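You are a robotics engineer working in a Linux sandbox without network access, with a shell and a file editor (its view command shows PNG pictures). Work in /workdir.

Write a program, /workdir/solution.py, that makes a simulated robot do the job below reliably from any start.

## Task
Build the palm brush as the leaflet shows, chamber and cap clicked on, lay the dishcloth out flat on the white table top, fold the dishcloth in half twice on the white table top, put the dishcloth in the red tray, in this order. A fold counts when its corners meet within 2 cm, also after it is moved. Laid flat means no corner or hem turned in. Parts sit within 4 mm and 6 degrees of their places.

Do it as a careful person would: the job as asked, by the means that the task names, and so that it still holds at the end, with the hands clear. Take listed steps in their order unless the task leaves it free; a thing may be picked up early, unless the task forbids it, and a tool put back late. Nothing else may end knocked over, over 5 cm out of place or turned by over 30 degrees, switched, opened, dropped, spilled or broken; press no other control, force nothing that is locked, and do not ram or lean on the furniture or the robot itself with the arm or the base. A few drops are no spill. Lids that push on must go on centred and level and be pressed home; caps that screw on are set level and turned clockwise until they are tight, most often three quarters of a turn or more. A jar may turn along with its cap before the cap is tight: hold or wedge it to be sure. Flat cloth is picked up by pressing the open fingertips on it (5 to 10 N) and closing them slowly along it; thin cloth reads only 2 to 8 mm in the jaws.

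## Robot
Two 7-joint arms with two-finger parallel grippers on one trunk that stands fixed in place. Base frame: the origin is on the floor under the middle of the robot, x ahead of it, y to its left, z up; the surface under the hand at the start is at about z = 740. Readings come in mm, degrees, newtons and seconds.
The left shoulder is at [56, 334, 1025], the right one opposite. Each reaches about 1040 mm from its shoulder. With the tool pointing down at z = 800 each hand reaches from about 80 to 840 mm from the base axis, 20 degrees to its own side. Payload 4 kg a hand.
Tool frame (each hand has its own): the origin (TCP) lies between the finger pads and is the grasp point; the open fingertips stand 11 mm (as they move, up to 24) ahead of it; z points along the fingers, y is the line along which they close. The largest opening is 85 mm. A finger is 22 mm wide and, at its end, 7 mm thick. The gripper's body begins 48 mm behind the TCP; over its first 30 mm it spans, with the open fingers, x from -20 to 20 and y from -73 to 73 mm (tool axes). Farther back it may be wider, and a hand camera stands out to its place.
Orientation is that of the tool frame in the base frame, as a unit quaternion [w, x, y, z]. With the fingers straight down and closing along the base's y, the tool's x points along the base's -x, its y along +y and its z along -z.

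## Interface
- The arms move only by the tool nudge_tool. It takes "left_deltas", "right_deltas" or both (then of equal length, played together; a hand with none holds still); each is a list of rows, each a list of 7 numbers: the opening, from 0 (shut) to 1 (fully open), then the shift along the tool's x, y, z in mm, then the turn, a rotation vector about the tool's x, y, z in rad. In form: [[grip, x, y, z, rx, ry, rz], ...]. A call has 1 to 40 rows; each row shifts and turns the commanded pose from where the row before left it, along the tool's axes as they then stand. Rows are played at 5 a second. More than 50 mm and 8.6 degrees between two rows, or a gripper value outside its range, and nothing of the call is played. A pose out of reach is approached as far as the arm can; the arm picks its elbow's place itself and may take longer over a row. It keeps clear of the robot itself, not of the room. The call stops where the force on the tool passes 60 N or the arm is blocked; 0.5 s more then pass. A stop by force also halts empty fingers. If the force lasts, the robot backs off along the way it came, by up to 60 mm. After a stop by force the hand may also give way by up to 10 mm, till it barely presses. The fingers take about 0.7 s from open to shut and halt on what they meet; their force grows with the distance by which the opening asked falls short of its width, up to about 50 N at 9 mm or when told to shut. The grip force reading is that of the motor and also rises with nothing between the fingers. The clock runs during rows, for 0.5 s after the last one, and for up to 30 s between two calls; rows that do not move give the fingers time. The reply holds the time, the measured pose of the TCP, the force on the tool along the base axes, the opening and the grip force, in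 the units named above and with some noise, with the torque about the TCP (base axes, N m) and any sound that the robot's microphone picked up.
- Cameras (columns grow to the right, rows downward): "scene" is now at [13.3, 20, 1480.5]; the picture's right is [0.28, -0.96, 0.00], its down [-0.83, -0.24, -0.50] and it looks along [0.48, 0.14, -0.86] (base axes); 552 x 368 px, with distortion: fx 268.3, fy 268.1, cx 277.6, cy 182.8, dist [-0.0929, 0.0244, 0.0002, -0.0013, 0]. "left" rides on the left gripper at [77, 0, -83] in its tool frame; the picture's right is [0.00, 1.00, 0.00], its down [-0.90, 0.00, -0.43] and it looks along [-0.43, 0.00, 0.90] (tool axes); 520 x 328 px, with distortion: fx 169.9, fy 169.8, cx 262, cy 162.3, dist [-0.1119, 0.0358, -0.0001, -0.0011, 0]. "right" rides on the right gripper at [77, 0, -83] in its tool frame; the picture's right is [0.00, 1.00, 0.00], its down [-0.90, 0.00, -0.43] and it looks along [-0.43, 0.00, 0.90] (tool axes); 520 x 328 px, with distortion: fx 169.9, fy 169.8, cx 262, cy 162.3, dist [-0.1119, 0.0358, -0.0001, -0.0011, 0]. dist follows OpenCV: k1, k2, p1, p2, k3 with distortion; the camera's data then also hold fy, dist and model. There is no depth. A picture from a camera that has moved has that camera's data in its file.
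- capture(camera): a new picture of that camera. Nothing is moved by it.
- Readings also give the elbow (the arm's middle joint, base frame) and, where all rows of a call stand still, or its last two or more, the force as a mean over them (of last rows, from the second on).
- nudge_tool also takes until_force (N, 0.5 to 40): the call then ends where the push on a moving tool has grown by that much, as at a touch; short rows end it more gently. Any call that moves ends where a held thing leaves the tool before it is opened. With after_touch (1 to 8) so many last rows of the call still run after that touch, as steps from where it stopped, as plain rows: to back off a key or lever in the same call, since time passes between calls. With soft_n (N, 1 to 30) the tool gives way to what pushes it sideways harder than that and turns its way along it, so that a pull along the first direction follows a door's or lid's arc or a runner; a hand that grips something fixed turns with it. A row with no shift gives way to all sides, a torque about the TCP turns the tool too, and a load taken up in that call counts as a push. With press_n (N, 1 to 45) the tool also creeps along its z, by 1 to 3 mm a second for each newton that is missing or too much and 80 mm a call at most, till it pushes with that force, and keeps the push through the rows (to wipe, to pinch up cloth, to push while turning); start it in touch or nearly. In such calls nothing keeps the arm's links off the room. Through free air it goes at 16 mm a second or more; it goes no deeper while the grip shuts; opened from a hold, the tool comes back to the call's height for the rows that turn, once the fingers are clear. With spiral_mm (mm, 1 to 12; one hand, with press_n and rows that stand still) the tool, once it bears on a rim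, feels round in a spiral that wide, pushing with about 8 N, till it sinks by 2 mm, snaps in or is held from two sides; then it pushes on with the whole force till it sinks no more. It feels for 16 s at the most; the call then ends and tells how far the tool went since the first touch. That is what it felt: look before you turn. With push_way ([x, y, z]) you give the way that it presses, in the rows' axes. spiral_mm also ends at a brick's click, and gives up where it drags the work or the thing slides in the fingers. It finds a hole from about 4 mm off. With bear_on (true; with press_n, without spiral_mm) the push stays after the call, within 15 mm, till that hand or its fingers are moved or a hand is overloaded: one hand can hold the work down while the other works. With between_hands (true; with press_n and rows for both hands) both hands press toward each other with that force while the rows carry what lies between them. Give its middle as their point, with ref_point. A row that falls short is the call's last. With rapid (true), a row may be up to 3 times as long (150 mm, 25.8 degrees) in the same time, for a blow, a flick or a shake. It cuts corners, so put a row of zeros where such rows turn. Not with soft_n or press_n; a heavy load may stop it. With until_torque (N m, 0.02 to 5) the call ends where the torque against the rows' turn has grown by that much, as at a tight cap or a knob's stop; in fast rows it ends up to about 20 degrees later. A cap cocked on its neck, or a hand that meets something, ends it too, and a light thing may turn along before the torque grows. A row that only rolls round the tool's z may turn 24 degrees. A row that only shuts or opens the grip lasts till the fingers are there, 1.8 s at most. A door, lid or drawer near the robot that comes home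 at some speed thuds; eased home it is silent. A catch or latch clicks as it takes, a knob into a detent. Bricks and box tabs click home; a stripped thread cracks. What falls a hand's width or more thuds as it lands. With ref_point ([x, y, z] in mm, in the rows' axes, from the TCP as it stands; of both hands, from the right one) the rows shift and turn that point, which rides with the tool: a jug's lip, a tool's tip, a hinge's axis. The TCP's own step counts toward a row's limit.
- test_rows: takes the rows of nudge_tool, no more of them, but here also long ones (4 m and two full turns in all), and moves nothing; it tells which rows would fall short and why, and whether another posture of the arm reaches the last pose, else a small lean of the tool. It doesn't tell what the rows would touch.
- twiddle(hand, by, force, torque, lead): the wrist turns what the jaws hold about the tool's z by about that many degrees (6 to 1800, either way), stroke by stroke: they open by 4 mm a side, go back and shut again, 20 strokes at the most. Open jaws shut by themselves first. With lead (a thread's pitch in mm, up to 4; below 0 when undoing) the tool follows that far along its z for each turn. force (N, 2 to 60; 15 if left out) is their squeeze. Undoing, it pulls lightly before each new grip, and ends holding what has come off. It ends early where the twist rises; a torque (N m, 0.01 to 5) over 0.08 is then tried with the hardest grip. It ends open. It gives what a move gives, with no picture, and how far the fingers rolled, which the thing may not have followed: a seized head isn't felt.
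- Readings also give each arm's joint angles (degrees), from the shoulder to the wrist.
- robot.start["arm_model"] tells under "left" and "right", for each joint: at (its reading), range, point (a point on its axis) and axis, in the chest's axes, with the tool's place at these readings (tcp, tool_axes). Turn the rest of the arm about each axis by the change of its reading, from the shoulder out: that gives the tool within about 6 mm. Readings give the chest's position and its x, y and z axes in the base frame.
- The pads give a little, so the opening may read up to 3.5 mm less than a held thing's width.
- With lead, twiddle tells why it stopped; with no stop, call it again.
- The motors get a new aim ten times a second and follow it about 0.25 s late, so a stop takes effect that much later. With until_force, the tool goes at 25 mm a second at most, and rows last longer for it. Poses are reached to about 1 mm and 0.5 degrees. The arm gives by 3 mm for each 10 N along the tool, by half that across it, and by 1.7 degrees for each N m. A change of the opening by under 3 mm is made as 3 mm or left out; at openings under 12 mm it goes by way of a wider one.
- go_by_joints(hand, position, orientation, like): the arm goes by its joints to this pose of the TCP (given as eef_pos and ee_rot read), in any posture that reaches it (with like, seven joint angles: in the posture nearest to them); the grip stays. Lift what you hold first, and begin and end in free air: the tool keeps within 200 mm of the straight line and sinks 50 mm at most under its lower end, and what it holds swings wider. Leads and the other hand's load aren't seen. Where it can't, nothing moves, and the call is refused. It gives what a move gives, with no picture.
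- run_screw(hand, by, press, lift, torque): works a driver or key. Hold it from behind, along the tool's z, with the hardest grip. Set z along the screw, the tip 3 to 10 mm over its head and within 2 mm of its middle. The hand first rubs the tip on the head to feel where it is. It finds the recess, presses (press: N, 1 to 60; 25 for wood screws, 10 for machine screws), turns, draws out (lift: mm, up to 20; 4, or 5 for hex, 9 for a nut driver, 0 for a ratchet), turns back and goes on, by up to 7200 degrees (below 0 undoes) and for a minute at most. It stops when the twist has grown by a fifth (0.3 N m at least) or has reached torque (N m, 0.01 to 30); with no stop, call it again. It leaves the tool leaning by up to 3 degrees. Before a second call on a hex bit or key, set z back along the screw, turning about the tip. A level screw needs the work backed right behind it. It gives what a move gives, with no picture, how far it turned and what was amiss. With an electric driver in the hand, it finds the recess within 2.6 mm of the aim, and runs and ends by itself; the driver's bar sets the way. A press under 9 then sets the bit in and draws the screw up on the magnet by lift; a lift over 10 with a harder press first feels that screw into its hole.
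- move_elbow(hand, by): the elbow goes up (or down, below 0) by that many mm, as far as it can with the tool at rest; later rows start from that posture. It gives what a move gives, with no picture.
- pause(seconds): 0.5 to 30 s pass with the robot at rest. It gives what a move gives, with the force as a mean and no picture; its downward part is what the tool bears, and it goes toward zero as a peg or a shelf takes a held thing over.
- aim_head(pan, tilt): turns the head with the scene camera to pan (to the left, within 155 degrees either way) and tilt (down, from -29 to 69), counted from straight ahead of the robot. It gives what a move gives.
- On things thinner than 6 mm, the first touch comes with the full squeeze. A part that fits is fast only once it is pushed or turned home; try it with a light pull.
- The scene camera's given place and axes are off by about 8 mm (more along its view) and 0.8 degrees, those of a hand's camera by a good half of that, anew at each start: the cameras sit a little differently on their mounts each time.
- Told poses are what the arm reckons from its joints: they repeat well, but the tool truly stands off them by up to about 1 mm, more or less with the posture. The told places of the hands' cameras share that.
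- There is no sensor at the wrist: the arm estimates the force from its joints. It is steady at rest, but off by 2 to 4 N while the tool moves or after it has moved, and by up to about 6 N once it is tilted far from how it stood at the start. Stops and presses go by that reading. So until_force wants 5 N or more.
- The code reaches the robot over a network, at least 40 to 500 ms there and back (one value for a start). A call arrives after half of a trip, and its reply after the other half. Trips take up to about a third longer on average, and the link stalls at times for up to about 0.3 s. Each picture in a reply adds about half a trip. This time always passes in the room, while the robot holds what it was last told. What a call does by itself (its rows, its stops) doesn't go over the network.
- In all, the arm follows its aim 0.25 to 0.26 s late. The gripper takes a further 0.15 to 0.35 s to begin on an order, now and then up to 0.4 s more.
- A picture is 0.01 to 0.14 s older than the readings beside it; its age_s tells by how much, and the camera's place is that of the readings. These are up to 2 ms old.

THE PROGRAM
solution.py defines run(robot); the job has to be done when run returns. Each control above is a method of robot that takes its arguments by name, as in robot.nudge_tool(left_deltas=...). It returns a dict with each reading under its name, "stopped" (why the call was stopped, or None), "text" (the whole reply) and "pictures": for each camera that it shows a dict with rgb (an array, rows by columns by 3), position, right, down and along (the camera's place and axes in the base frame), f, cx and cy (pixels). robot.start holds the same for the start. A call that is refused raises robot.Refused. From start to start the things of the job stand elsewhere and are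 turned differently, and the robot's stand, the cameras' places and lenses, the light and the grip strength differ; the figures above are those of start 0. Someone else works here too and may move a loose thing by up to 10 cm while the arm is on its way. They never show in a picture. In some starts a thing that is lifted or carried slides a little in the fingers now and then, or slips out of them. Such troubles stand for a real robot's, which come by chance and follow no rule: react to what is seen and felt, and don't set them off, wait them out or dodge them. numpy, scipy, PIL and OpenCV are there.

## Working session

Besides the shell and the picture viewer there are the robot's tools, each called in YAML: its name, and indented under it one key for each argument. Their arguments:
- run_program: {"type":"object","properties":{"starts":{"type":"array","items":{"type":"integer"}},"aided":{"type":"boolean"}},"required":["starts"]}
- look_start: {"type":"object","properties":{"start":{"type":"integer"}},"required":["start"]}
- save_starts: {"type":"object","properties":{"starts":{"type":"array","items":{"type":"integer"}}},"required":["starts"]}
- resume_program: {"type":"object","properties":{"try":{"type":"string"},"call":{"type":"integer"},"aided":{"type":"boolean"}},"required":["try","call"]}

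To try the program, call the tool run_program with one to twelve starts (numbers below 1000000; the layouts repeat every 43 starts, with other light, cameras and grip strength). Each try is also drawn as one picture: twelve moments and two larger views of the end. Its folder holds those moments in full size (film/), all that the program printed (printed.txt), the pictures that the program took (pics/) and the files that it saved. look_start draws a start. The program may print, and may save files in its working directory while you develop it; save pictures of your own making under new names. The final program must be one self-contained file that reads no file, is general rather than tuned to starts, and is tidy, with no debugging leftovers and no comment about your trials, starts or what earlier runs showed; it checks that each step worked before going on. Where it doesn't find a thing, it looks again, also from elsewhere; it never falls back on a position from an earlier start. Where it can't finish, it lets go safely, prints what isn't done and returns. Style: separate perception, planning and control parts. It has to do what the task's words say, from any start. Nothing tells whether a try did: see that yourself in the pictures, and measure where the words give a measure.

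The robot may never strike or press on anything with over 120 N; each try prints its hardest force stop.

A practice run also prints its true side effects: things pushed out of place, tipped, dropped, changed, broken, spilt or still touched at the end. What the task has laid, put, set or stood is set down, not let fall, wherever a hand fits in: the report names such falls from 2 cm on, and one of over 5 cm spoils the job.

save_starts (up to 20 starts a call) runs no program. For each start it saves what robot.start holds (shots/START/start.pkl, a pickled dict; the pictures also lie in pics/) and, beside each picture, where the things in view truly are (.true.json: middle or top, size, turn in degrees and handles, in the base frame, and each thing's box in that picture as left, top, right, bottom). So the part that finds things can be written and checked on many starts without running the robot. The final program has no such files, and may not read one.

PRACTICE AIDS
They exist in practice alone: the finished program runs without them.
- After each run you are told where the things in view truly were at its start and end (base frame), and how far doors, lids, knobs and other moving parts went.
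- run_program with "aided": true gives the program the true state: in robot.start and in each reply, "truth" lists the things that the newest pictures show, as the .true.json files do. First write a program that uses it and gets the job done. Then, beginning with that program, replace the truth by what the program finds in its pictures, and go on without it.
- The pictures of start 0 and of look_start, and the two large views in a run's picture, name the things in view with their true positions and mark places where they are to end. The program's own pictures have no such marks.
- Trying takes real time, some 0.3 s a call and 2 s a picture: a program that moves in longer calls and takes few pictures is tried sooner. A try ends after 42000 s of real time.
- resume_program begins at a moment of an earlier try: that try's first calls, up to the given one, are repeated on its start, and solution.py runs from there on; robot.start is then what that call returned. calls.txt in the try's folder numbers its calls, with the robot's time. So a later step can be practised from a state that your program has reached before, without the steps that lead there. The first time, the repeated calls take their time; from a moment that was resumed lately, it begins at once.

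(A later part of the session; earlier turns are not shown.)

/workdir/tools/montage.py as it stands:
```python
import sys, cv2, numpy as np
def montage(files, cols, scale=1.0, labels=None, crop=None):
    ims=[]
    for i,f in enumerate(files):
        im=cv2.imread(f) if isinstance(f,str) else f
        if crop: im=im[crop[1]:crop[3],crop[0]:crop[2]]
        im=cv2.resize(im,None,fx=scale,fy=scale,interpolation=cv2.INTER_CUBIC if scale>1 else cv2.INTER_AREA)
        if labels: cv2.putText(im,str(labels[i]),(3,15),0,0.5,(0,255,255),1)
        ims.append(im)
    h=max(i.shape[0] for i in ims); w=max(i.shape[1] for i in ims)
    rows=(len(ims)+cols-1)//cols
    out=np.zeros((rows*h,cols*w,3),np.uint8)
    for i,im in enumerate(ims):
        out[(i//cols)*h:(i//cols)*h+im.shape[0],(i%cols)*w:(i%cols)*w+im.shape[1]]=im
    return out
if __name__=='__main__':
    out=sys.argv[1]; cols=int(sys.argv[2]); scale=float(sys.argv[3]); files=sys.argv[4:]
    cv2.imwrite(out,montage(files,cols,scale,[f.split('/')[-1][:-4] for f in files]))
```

resume_program:
  try: "030_start40"
  call: 55
  aided: true

```text
start 40: the program ran to its end; ended at 154 s after 33 calls; force stops 0; side effects: none; picture: runs/031_start40/film.png
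truly, at the start (base frame, mm): drip dish middle [612.0, 316.0, 756.0], turned -161.0 degrees; drain grid middle [578.0, 12.0, 748.0], turned -63.0 degrees; bristle head middle [674.0, 144.0, 758.0], turned -109.0 degrees; soap chamber middle [594.0, 148.0, 759.0], turned -110.0 degrees; push cap middle [485.0, 209.0, 750.0], turned -12.0 degrees; dishcloth middle [545.0, -224.0, 758.0], its own corners [[465.0, -197.0, 742.0], [527.0, -297.0, 741.0], [671.0, -293.0, 744.0], [565.0, -74.0, 741.0]], 40% lying open; white table top top [610.0, 150.0, 740.0], turned 90.0 degrees; set tray top [363.0, 21.0, 744.0], turned -106.0 degrees; sandal soap middle [455.0, 315.0, 749.0], turned -81.0 degrees; rose soap middle [370.0, 315.0, 749.0], turned -95.0 degrees; sampler box right back ear middle [511.0, 414.0, 741.0], turned to 0.0 degrees (shut 90.0, open 0.0); sampler box right side middle [422.0, 414.0, 741.0], turned to -0.0 degrees (shut 90.0, open 0.0); sampler box right lid wing middle [598.0, 425.0, 741.0], turned to 0.0 degrees (shut 90.0, open 0.0); sampler box right front ear middle [332.0, 414.0, 741.0], turned to -0.0 degrees (shut 90.0, open 0.0); red tray middle [363.0, 21.0, 754.0], turned -106.0 degrees; sampler box back wall middle [512.0, 520.0, 741.0], turned to -0.0 degrees (shut 90.0, open 0.0)
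truly, at the end (base frame, mm): drip dish middle [612.0, 316.0, 756.0], turned -161.0 degrees; drain grid middle [578.0, 12.0, 748.0], turned -63.0 degrees; bristle head middle [674.0, 144.0, 758.0], turned -109.0 degrees; soap chamber middle [594.0, 148.0, 759.0], turned -110.0 degrees; push cap middle [485.0, 209.0, 750.0], turned -12.0 degrees; dishcloth middle [405.0, -309.0, 747.0], its own corners [[466.0, -379.0, 743.0], [501.0, -336.0, 741.0], [466.0, -384.0, 741.0], [485.0, -340.0, 743.0]], 27% lying open; white table top top [610.0, 150.0, 740.0], turned 90.0 degrees; set tray top [363.0, 21.0, 744.0], turned -106.0 degrees; red tray middle [363.0, 21.0, 754.0], turned -106.0 degrees; sweeper cover middle [580.0, -680.0, 757.0], turned -90.0 degrees; dust pan middle [705.0, -680.0, 756.0], turned -90.0 degrees
truly, parts that move: sampler box right back ear turns from 90 (shut) to 0 (open) degrees: 0 at the start, 0 to 0 on the way, 0 at the end; sampler box right side turns from 90 (shut) to 0 (open) degrees: -0 at the start, -0 to -0 on the way, -0 at the end; sampler box right lid wing turns from 90 (shut) to 0 (open) degrees: 0 at the start, 0 to 0 on the way, 0 at the end; sampler box right front ear turns from 90 (shut) to 0 (open) degrees: -0 at the start, -0 to -0 on the way, -0 at the end; sampler box back wall turns from 90 (shut) to 0 (open) degrees: -0 at the start, -0 to -0 on the way, -0 at the end
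{'left': 'tip742.2 w8.3 > w2.0 f21.2 (w6.0 f0.3) > w1.5 f43.8', 'right': 'tip743.0 w9.5 > w3.2 f18.5 (w6.5 f0.4) > w2.4 f44.0'}
pinched 122.2 [[495, -156, 747], [509, -422, 741], [509, -420, 747], [496, -156, 762]] [266, 6, 264, 15] 770.0 0.48
s 97.15908697613898
  ! 125.5 ['left hand out of reach, approached as far as the arm can: row 9 (row 9: the arm would meet the other arm; short by 6.0 mm and 0.0 degrees)']
hang 125.5 [[496, -236, 929], [522, -397, 741], [522, -396, 747], [497, -236, 944]] [248, 6, 255, 15] 952.0 0.28
touch 133.0 [[459, -298, 997], [497, -367, 742], [436, -379, 755], [460, -298, 1011]] [266, 63, 269, 14] 1019.0 0.12
half 136.3 [[320, -301, 881], [487, -356, 741], [434, -386, 741], [321, -300, 895]] [224, 60, 209, 14] 903.0 0.3
over 140.1 [[388, -361, 838], [498, -335, 741], [465, -385, 741], [390, -361, 852]] [148, 59, 136, 14] 860.0 0.27
end 143.6 [[440, -363, 756], [500, -338, 741], [466, -386, 741], [441, -362, 770]] [66, 58, 45, 14] 778.0 0.26
open 144.9 [[464, -378, 743], [501, -335, 741], [466, -384, 741], [485, -339, 743]] [56, 60, 48, 44] 767.0 0.26
up 146.0 [[464, -378, 743], [501, -335, 741], [466, -384, 741], [485, -339, 743]] [56, 60, 48, 44] 767.0 0.27
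(np.float64(60.0), np.float64(60.0))
pressed 152.5 [[466, -379, 743], [501, -336, 741], [466, -384, 741], [485, -340, 743]] [55, 59, 47, 43] 767.0 0.27
(np.float64(59.0), np.float64(59.0))
```

```bash
cd /workdir && python tools/montage.py v/a.png 4 0.85 $(ls runs/031_start40/pics/*.png | tail -12); tail -4 runs/031_start40/calls.txt
```

```text
85 152.5 s nudge_tool
86 152.8 s capture
87 153.1 s capture
88 153.5 s capture
```

View /workdir/v/a.png

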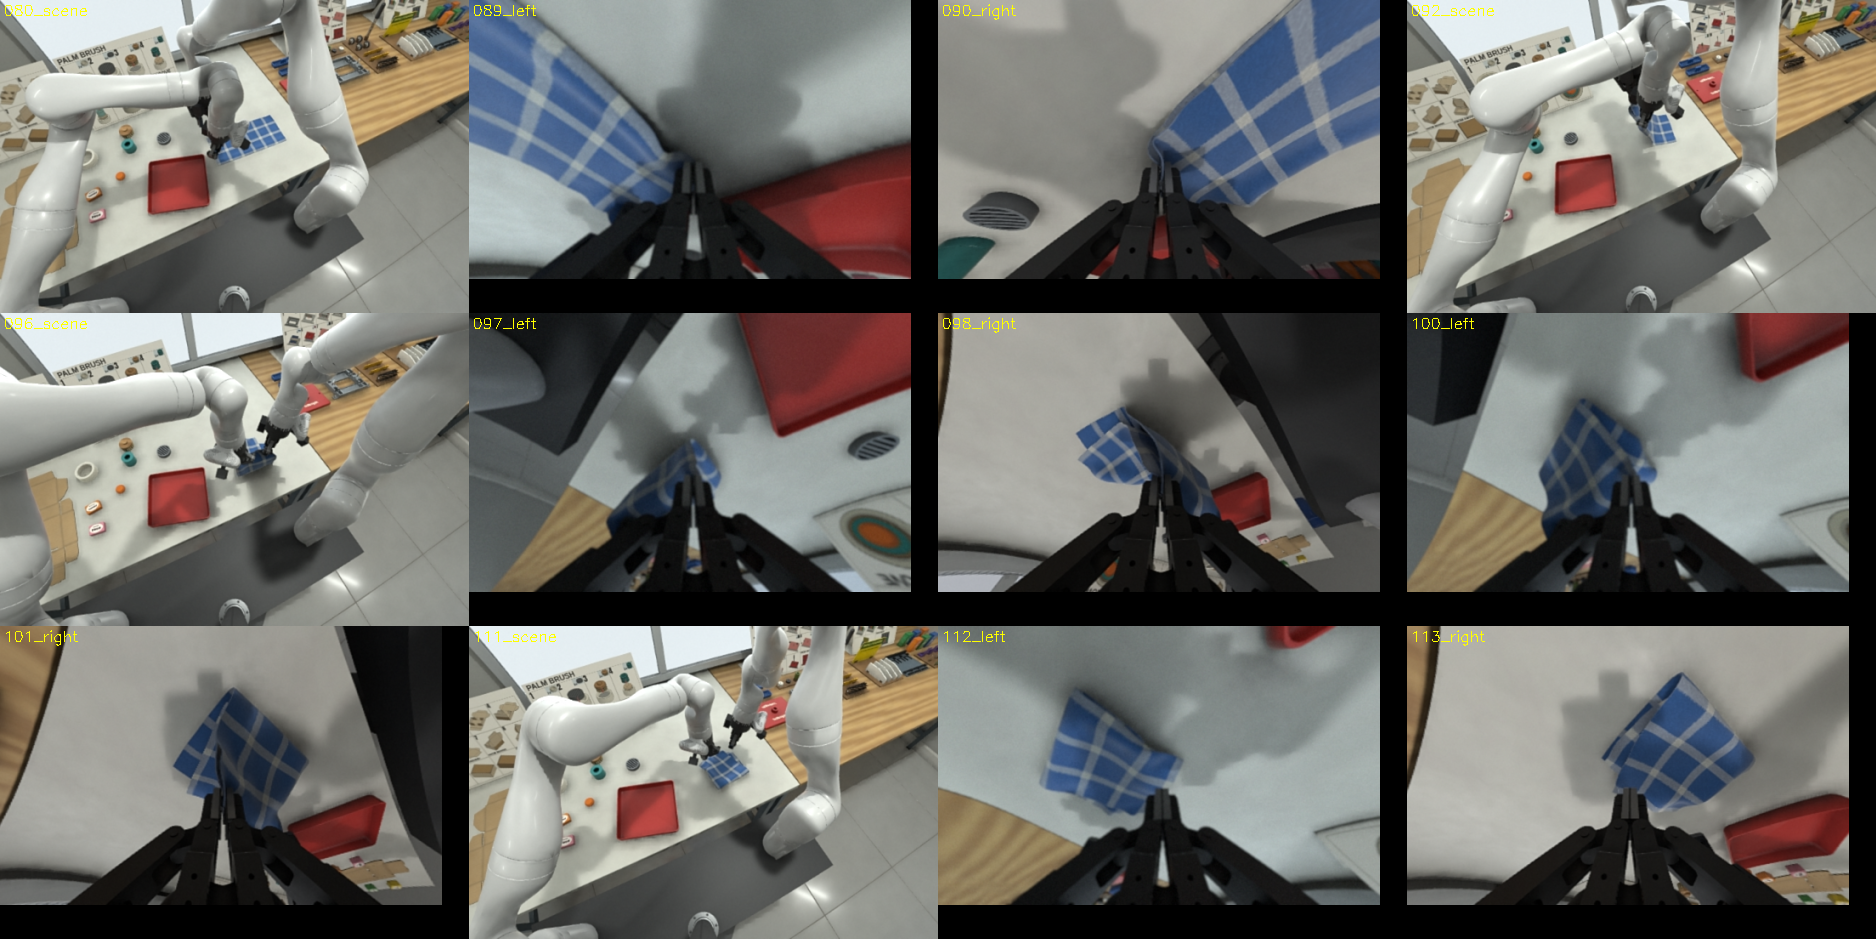

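```bash
cd /workdir; ls; wc -l src/*.py
```

```text
pics
runs
shots
solution.py
src
start0
tools
v
  283 src/base.py
   23 src/exp1.py
   16 src/exp10.py
   31 src/exp11.py
   23 src/exp12.py
   16 src/exp13.py
   26 src/exp14.py
   25 src/exp15.py
   27 src/exp16.py
   16 src/exp17.py
   33 src/exp18.py
   26 src/exp19.py
   32 src/exp2.py
   18 src/exp20.py
   34 src/exp21.py
   26 src/exp22.py
   14 src/exp23.py
   25 src/exp24.py
   32 src/exp25.py
   31 src/exp3.py
   21 src/exp4.py
   14 src/exp5.py
   13 src/exp6.py
   14 src/exp7.py
   18 src/exp8.py
   24 src/exp9.py
  861 total
```

```bash
cd /workdir; cat src/base.py
```

```text
import math, time, pickle, os
import numpy as np, cv2
from scipy.spatial.transform import Rotation as Rot

def quat2R(q): return Rot.from_quat([q[1],q[2],q[3],q[0]]).as_matrix()
def R2quat(R):
    x,y,z,w=Rot.from_matrix(R).as_quat(); return [w,x,y,z]
DOWN=np.array([[-1,0,0],[0,1,0],[0,0,-1.]])
def Rz(d): return Rot.from_euler('z',d,degrees=True).as_matrix()
def Ry(d): return Rot.from_euler('y',d,degrees=True).as_matrix()
def Rx(d): return Rot.from_euler('x',d,degrees=True).as_matrix()
def down(yaw=0,pitch=0,roll=0): return Rz(yaw)@DOWN@Ry(pitch)@Rx(roll)

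class Bot:
    def __init__(s,robot):
        s.r=robot; s.last=robot.start; s.grip={h:min(1,robot.start[h+'_grip_width']/85) for h in('left','right')}
    def pose(s,h): return np.array(s.last[h+'_eef_pos'],float),quat2R(s.last[h+'_ee_rot'])
    def rows(s,h,way,step=40,turn=7.5):
        p,R=s.pose(h); rows=[]
        for w in way:
            q,S,g=w[:3]; st=w[3] if len(w)>3 else step
            q=p if q is None else np.array(q,float); S=R if S is None else S
            if g is None: g=s.grip[h]
            rv=Rot.from_matrix(R.T@S).as_rotvec()
            n=max(1,int(math.ceil(max(np.linalg.norm(q-p)/st,np.degrees(np.linalg.norm(rv))/turn))))
            g0=s.grip[h]
            for i in range(n):
                Ri=R@Rot.from_rotvec(rv*i/n).as_matrix()
                rows.append([float(g0+(g-g0)*(i+1)/n)]+list(map(float,Ri.T@(q-p)/n))+list(map(float,rv/n)))
            s.grip[h]=g; p,R=q,S
        return rows
    def play(s,h,rows,**kw):
        for i in range(0,len(rows),40):
            s.last=s.r.nudge_tool(**{h+'_deltas':rows[i:i+40]},**kw)
            if s.last['stopped']: break
        return s.last
    def go(s,h,p=None,R=None,g=None,step=40,**kw):
        return s.play(h,s.rows(h,[(p,R,g)],step),**kw)
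    def cap(s,c,name=None):
        r=s.r.capture(camera=c); s.last={**s.last,**r}
        pic=r['pictures'][c]
        if name:
            pickle.dump({'pic':pic,'truth':r.get('truth'),'read':{k:v for k,v in r.items() if k not in('pictures','truth')}},open(name+'.pkl','wb'))
        return pic
def T(r):
    t=r['truth']
    if isinstance(t,dict) and 'things' in t: t=t['things']
    return {x['name']:x for x in t}
def st(b,h,tag=''):
    l=b.last; print(tag,l['time'],l[h+'_eef_pos'],'F',l[h+'_wrist_force'],'w',l[h+'_grip_width'],l[h+'_grasp_force'],[x[:220] for x in l['text'].split('\n') if not x.startswith(('left_','right_','time','chest','head','right joints','left joints'))])
def reach(w): return math.sqrt(57.15**2-(w/2-5.8)**2)-33.05
def rows2(b,way,step=30,turn=6):
    """way: list of {hand:(p,R,g)} (optional key 'step')"""
    cur={h:b.pose(h) for h in('left','right')}
    hands=sorted({h for w in way for h in w if h!='step'})
    rows={h:[] for h in hands}
    for w in way:
        tg={}; n=1; stp=w.get('step',step)
        for h in hands:
            p,R=cur[h]; q,S,g=w.get(h,(None,None,None))
            q=p if q is None else np.array(q,float); S=R if S is None else S; g=b.grip[h] if g is None else g
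            rv=Rot.from_matrix(R.T@S).as_rotvec(); tg[h]=(q,S,g,rv)
            n=max(n,int(math.ceil(max(np.linalg.norm(q-p)/stp,np.degrees(np.linalg.norm(rv))/turn))))
        for h in hands:
            p,R=cur[h]; q,S,g,rv=tg[h]; g0=b.grip[h]
            for i in range(n):
                Ri=R@Rot.from_rotvec(rv*i/n).as_matrix()
                rows[h].append([float(min(1,max(0,g0+(g-g0)*(i+1)/n)))]+list(map(float,Ri.T@(q-p)/n))+list(map(float,rv/n)))
            b.grip[h]=g; cur[h]=(q,S)
    return rows
def go2(b,way,step=30,turn=6,**kw):
    if isinstance(way,dict): way=[way]
    rows=rows2(b,way,step,turn); n=len(next(iter(rows.values())))
    for i in range(0,n,40):
        b.last=b.r.nudge_tool(**{h+'_deltas':r[i:i+40] for h,r in rows.items()},**kw)
        x=[x[:200] for x in b.last['text'].split('\n') if 'reach' in x or 'stopped' in x or 'heard' in x]
        if x: print('  !',b.last['time'],x)
        if b.last['stopped']: break
    return b.last
def cl(b,tag=''):
    t=T(b.last).get('dishcloth')
    print('  cloth',tag,b.last['time'],t and ([[int(v) for v in c] for c in t['own_corners']],t['top_z'],t['lies_open'],{k:v for k,v in t.items() if k not in('own_corners','top_z','lies_open','corners','name','box')}))
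    return t
def pinch(b,h,xy,R,w0=40,f=7,n=10,z0=790,zt=740):
    b.go(h,[xy[0],xy[1],z0],R,w0/85)
    b.go(h,[xy[0],xy[1],zt+reach(w0)-8],R,step=4,until_force=5)
    z=b.pose(h)[0][2]
    b.play(h,[[w0/85,0,0,0,0,0,0]]*2+[[w0/85*(1-(i+1)/n),0,0,0,0,0,0] for i in range(n)]+[[0,0,0,0,0,0,0]]*2,press_n=f)
    b.grip[h]=0
    st(b,h,f'pinch (tip {z-reach(w0):.1f})')
def corners(b): return np.array(T(b.last)['dishcloth']['own_corners'])
def unit(v): v=np.array(v,float); return v/np.linalg.norm(v)
def ang(v): return math.degrees(math.atan2(v[1],v[0]))
def yaw_for(closing,lo=-180):
    """yaw in [lo,lo+180) whose closing line is along vector"""
    return (ang(closing)-90-lo)%180+lo
def wipe(b,h,xy,d,dist,R,f=3,g=0.15):
    b.go(h,[*xy,790],R,g)
    b.go(h,[*xy,757],R,step=4,until_force=5); z=b.pose(h)[0][2]
    n=int(math.ceil(dist/8)); v=R.T@np.array([d[0],d[1],0])*dist/n
    b.play(h,[[g,*map(float,v),0,0,0]]*n,press_n=f); st(b,h,f'wipe z{z:.1f}')
    p=b.pose(h)[0]; b.go(h,[p[0],p[1],800],R)
def pinch2(b,h,xy,R,w0=30,f=7,ws=None,shift=0,z0=780,zt=740,quiet=False):
    """shift: tool-y travel during closing"""
    b.go(h,[xy[0],xy[1],z0],R,w0/85)
    b.go(h,[xy[0],xy[1],zt+reach(w0)-6],R,step=4,until_force=5)
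    z=b.pose(h)[0][2]; t0=b.last['time']
    if ws is None: ws=[w for w in np.arange(w0-6,12,-6)]+[0]
    rows=[[w0/85,0,0,0,0,0,0]]; wp=w0
    for w in ws:
        rows.append([w/85,0,shift*(wp-w)/w0,0,0,0,0]); wp=w
    rows+=[[0,0,0,0,0,0,0]]*2
    b.play(h,rows,press_n=f); b.grip[h]=0
    if not quiet: st(b,h,f'pinch (tip {z-reach(w0):.1f}, {b.last["time"]-t0:.1f}s)')
def rel(b,h,k,d):
    c=corners(b)[k]; p=b.pose(h)[0]; e=c-p
    return f'corner rel tip: out {e[:2]@d:.0f} side {e[0]*d[1]-e[1]*d[0]:.0f} up {e[2]+24:.0f}  w {b.last[h+"_grip_width"]} f {b.last[h+"_grasp_force"]}'
def sides(b):
    c=corners(b); return [int(np.linalg.norm(c[i]-c[(i+1)%4])) for i in range(4)],[int(np.linalg.norm(c[i]-c[i+2])) for i in range(2)]
SH={'left':np.array([56,334.]),'right':np.array([56,-334.])}
def leaned(h,xy,yaw,lim=700):
    v=np.array(xy[:2])-SH[h]; r=np.linalg.norm(v); a=math.degrees(math.asin(min(0.7,max(0,(r-lim)/300))))
    u=v/r
    return Rot.from_rotvec(np.radians(a)*np.array([u[1],-u[0],0])).as_matrix()@down(yaw)
def tcp_for(tip,R,w=0): return np.array(tip,float)-R[:,2]*reach(w)
def pinch3(b,h,tip,R,w0,press=1.8,z0=755,rows=None):
    """position-controlled pinch; tip=xy"""
    b.go(h,tcp_for([*tip,z0],R,w0),R,w0/85)
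    b.go(h,tcp_for([*tip,734],R,w0),R,step=4,until_force=5)
    zt=(b.pose(h)[0]+R[:,2]*reach(w0))[2]
    n=rows or max(2,int(w0/7)); ws=list(np.linspace(w0,12,n))[1:]+[0]
    rr=[[w0/85,0,0,press,0,0,0]]; wp=w0
    for w in ws:
        rr.append([w/85,0,0,float(reach(wp)-reach(w))-0.02,0,0,0]); wp=w
    rr+=[[0,0,0,0,0,0,0]]*3
    t0=b.last['time']; b.play(h,rr); b.grip[h]=0
    return f"tip{zt:.1f} F{b.last[h+'_wrist_force'][2]} t{b.last['time']-t0:.1f} {b.last['stopped'] or ''}"
def tipof(b,h,w=0):
    p,R=b.pose(h); return p+R[:,2]*reach(w)
def lean_for(h,xy,d,lim=705):
    """orientation closing along d, pitched only as needed for reach"""
    lo=-200 if h=='right' else -215
    R=down(yaw_for(d,lo)); v=np.array(xy[:2])-SH[h]; x=R[:2,0]
    for a in range(0,45,2):
        for s in (1,-1):
            S=R@Ry(s*a)
            if np.linalg.norm(v-310*S[:2,2])<=lim: return S
    return S
def diag(c,k): return unit(unit(c[k]-c[(k+1)%4])+unit(c[k]-c[k-1]))
def tips(d):
    return {h:(tcp_for(v[0],v[1]),v[1],v[2] if len(v)>2 else None) for h,v in d.items()}
def gap(b,i,j): c=corners(b); return [int(x) for x in c[i]-c[j]]
def pinch3(b,h,tip,R,w0,press=1.5,z0=752):
    b.go(h,tcp_for([*tip,z0],R,w0),R,w0/85)
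    b.go(h,tcp_for([*tip,732],R,w0),R,step=4,until_force=5)
    zt=tipof(b,h,w0)[2]; up=R.T@[0,0,1.]
    rr=[[w0/85,*map(float,-up*press),0,0,0]]; wp=w0
    for w in ([24,4.5] if w0<50 else [w0-20,24,4.5]):
        rr.append([w/85,0,0,float(reach(wp)-reach(w)),0,0,0]); wp=w
    b.play(h,rr)
    b.play(h,[[wp/85,*map(float,up*(press+1.5)),0,0,0]])
    b.play(h,[[0,0,0,0,0,0,0]]); b.grip[h]=0
    return f"tip{zt:.1f} j7 {b.last[h+'_joint angles'][6]}"
def lean_for(h,xy,d,lim=705):
    v=np.array(xy[:2])-SH[h]; az=ang(v)
    lo=az-178 if h=='right' else az-8
    R=down(yaw_for(d,lo))
    for a in range(0,45,2):
        for s in (1,-1):
            S=R@Ry(s*a)
            if np.linalg.norm(v-310*S[:2,2])<=lim: return S
    return S
def startno():
    import re
    m=re.findall(r'start(\d+)',os.getcwd()); return int(m[-1]) if m else -1
def rolled(R,d,deg):
    """tilt so that the finger on the +d side is lower"""
    return Rot.from_rotvec(np.radians(deg)*np.array([-d[1],d[0],0])).as_matrix()@R
def pinch4(b,h,tip,R,w0,mode,z0=756):
    b.go(h,tcp_for([*tip,z0],R,w0),R,w0/85)
    b.go(h,tcp_for([*tip,730],R,w0),R,step=4,until_force=5)
    zt=tipof(b,h,w0)[2]; up=R.T@[0,0,1.]; t0=b.last['time']; F0=b.last[h+'_wrist_force'][2]
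    if mode[0]=='pos':
        _,press,ws=mode
        rr=[[w0/85,*map(float,-up*press),0,0,0]]; wp=w0
        for w in ws:
            rr.append([w/85,0,0,float(reach(wp)-reach(w)),0,0,0]); wp=w
        b.play(h,rr)
    else:
        _,f,ws=mode; press=1.5
        b.play(h,[[w0/85,0,0,0,0,0,0]]*2+[[w/85,0,0,0,0,0,0] for w in ws],press_n=f); wp=ws[-1]
    F1=b.last[h+'_wrist_force'][2]; z1=tipof(b,h,wp)[2]; t1=b.last['time']; w1=b.last[h+'_grip_width']
    b.play(h,[[wp/85,*map(float,up*(press+1.5)),0,0,0]])
    b.play(h,[[0,0,0,0,0,0,0]]); b.grip[h]=0
    return f"tip{zt:.1f}>{z1:.1f} F{F0}>{F1} w{w1} t{t1-t0:.1f}"
def pinch5(b,G,w0=40,f=8,z0=748):
    """G: {hand:(tip xy,R)}"""
    go2(b,{h:(tcp_for([*G[h][0],z0],G[h][1],w0),G[h][1],w0/85) for h in G})
    ws=[w0]*4+[w for w in np.arange(w0-7,11,-7)]+[7]
    t0=b.last['time']
    b.last=b.r.nudge_tool(**{h+'_deltas':[[float(w)/85,0,0,0,0,0,0] for w in ws] for h in G},press_n=f)
    s={h:f"tip{tipof(b,h,7)[2]:.1f} F{b.last[h+'_wrist_force'][2]} w{b.last[h+'_grip_width']} t{b.last['time']-t0:.1f}" for h in G}
    b.last=b.r.nudge_tool(**{h+'_deltas':[[7/85,0,0,-2.5,0,0,0]] for h in G})
    b.last=b.r.nudge_tool(**{h+'_deltas':[[0,0,0,0,0,0,0]] for h in G})
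    for h in G: b.grip[h]=0
    return s
def grasp_for(h,c,d,a=30,w0=40,roll=2.5):
    P=np.array(c[:2])-d*(a-w0/2); return P,rolled(lean_for(h,P,d),d,roll)
def rot(axis,deg): return Rot.from_rotvec(np.radians(deg)*unit(axis)).as_matrix()
def U3(v): return np.array([v[0],v[1],0.])
def show(b,tag):
    c=corners(b); t=T(b.last)['dishcloth']; print(tag,b.last['time'],[[int(x) for x in k] for k in c],sides(b)[0],t['top_z'],t['lies_open'])
def grasp_yaw(c,d,yaw,a=36,w0=46,roll=2,pitch=0):
    """yaw: wanted yaw (nearest one that closes along d is taken)"""
    P=np.array(c[:2])-d*(a-w0/2); return P,rolled(down(yaw_for(d,yaw-90),pitch),d,roll)
def turn_over(R,D,d2,t,theta):
    a=(ang(-d2)-ang(D)+180)%360-180
    Y=Rz(a*t); o=Y@U3(D)
    return rot([o[1],-o[0],0],theta*t)@Y@R
def pinch6(b,G,w0,thick,f=8):
    """G: {hand:(tip xy,R level,d)}; roll keeps the outer finger on the table"""
    def ro(w): return math.degrees(math.asin(min(thick/(w+7),0.22)))
    R={h:rolled(G[h][1],G[h][2],ro(w0)) for h in G}
    go2(b,{h:(tcp_for([*G[h][0],745+thick],R[h],w0),R[h],w0/85) for h in G})
    ws=[w0]*4+[w for w in np.arange(w0-7,11+thick,-7)]+[4+2*thick]; rows={}
    for h in G:
        d=G[h][2]; ax=R[h].T@[-d[1],d[0],0]; wp=w0; rr=[]
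        for w in ws:
            a=math.radians(ro(max(w,22))-ro(max(wp,22))); rv=ax*a; wp=w
            sh=-np.cross(rv,[0,0,22])
            rr.append([float(w)/85,*map(float,sh),*map(float,rv)])
        rows[h+'_deltas']=rr
    b.last=b.r.nudge_tool(**rows,press_n=f)
    s={h:f"tip{tipof(b,h,7)[2]:.1f} F{b.last[h+'_wrist_force'][2]} w{b.last[h+'_grip_width']}" for h in G}
    b.last=b.r.nudge_tool(**{h+'_deltas':[[ws[-1]/85,0,0,-2.5,0,0,0]] for h in G})
    b.last=b.r.nudge_tool(**{h+'_deltas':[[0,0,0,0,0,0,0]] for h in G})
    for h in G: b.grip[h]=0; s[h]+=f" > w{b.last[h+'_grip_width']} f{b.last[h+'_grasp_force']}"
    return s
def spread(b):
    c=corners(b); return max(np.linalg.norm(p-q) for p in c for q in c).round(), max(np.linalg.norm((p-q)[:2]) for p in c for q in c).round()
def pinch7(b,G,w0,f=10,wend=9,z0=748):
    go2(b,{h:(tcp_for([*G[h][0],z0],G[h][1],w0),G[h][1],w0/85) for h in G})
    ws=[w0]*4+[w for w in np.arange(w0-7,wend+4,-7)]+[wend]
    b.last=b.r.nudge_tool(**{h+'_deltas':[[float(w)/85,0,0,0,0,0,0] for w in ws] for h in G},press_n=f)
    s={h:f"tip{tipof(b,h,7)[2]:.1f} w{b.last[h+'_grip_width']}" for h in G}
    b.last=b.r.nudge_tool(**{h+'_deltas':[[wend/85,0,0,-.3*f,0,0,0]] for h in G})
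    b.last=b.r.nudge_tool(**{h+'_deltas':[[0,0,0,0,0,0,0]] for h in G})
    for h in G: b.grip[h]=0; s[h]+=f" > w{b.last[h+'_grip_width']} f{b.last[h+'_grasp_force']}"
    for k in range(2):
        W=[h for h in G if b.last[h+'_grasp_force']<25]
        if not W: break
        b.last=b.r.nudge_tool(**{h+'_deltas':[[(b.last[h+'_grip_width']+3.5)/85,0,0,0,0,0,0]] for h in W})
        for h in W: s[h]+=f" (w{b.last[h+'_grip_width']} f{b.last[h+'_grasp_force']})"
        b.last=b.r.nudge_tool(**{h+'_deltas':[[0,0,0,0,0,0,0]] for h in W})
        for h in W: s[h]+=f" > w{b.last[h+'_grip_width']} f{b.last[h+'_grasp_force']}"
    return s
def pitched(P,R,toward,deg):
    """lean the wrist toward a horizontal direction about the closing axis; keep touching corner at P"""
    x=R[:,0]; s=1 if x[:2]@toward>0 else -1
    S=R@Ry(-s*deg)
    return P-unit(x[:2])*s*min(9,deg*1.5),S
def sweep(b,h,corner,d,yaw,zs=744.5,inset=72,w1=70,roll=-3,f=5):
    R=rolled(down(yaw_for(d,yaw-90)),d,roll); P=np.array(corner[:2])-d*inset
    go2(b,tips({h:([*P,800],R,0)}),turn=8,step=45)
    go2(b,tips({h:([*P,zs+3],R,0)}),step=15)
    ws=[0,0,0]+list(np.linspace(0,w1,9)[1:]); rr=[]; wp=0
    for w in ws:
        rr.append([float(w)/85,0,float(np.sign(R[:2,1]@d)*(w-wp)/2),float(reach(wp)-reach(w)),0,0,0]); wp=w
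    b.play(h,rr,press_n=f); b.grip[h]=w1/85
    return R
def dab(b,h,xy,R,zs=744.5,f=12):
    go2(b,{h:(b.pose(h)[0]*[1,1,0]+[0,0,810],None,None)})
    go2(b,tips({h:([*xy,785],R,0)}))
    go2(b,tips({h:([*xy,zs+3],R,0)}),step=10)
    b.play(h,[[0]*7]*4,press_n=f)
    go2(b,{h:(b.pose(h)[0]+[0,0,40],None,None)})
def leanto(h,tip,R,lim=715):
    """tilt R toward own shoulder until the wrist is in reach"""
    s=np.array([*SH[h],1025.]); v=unit(np.array(tip[:2])-s[:2])
    for a in range(0,60,2):
        S=rot([v[1],-v[0],0],a)@R
        if np.linalg.norm(np.array(tip)-333*S[:,2]-s)<=lim: break
    return S
```

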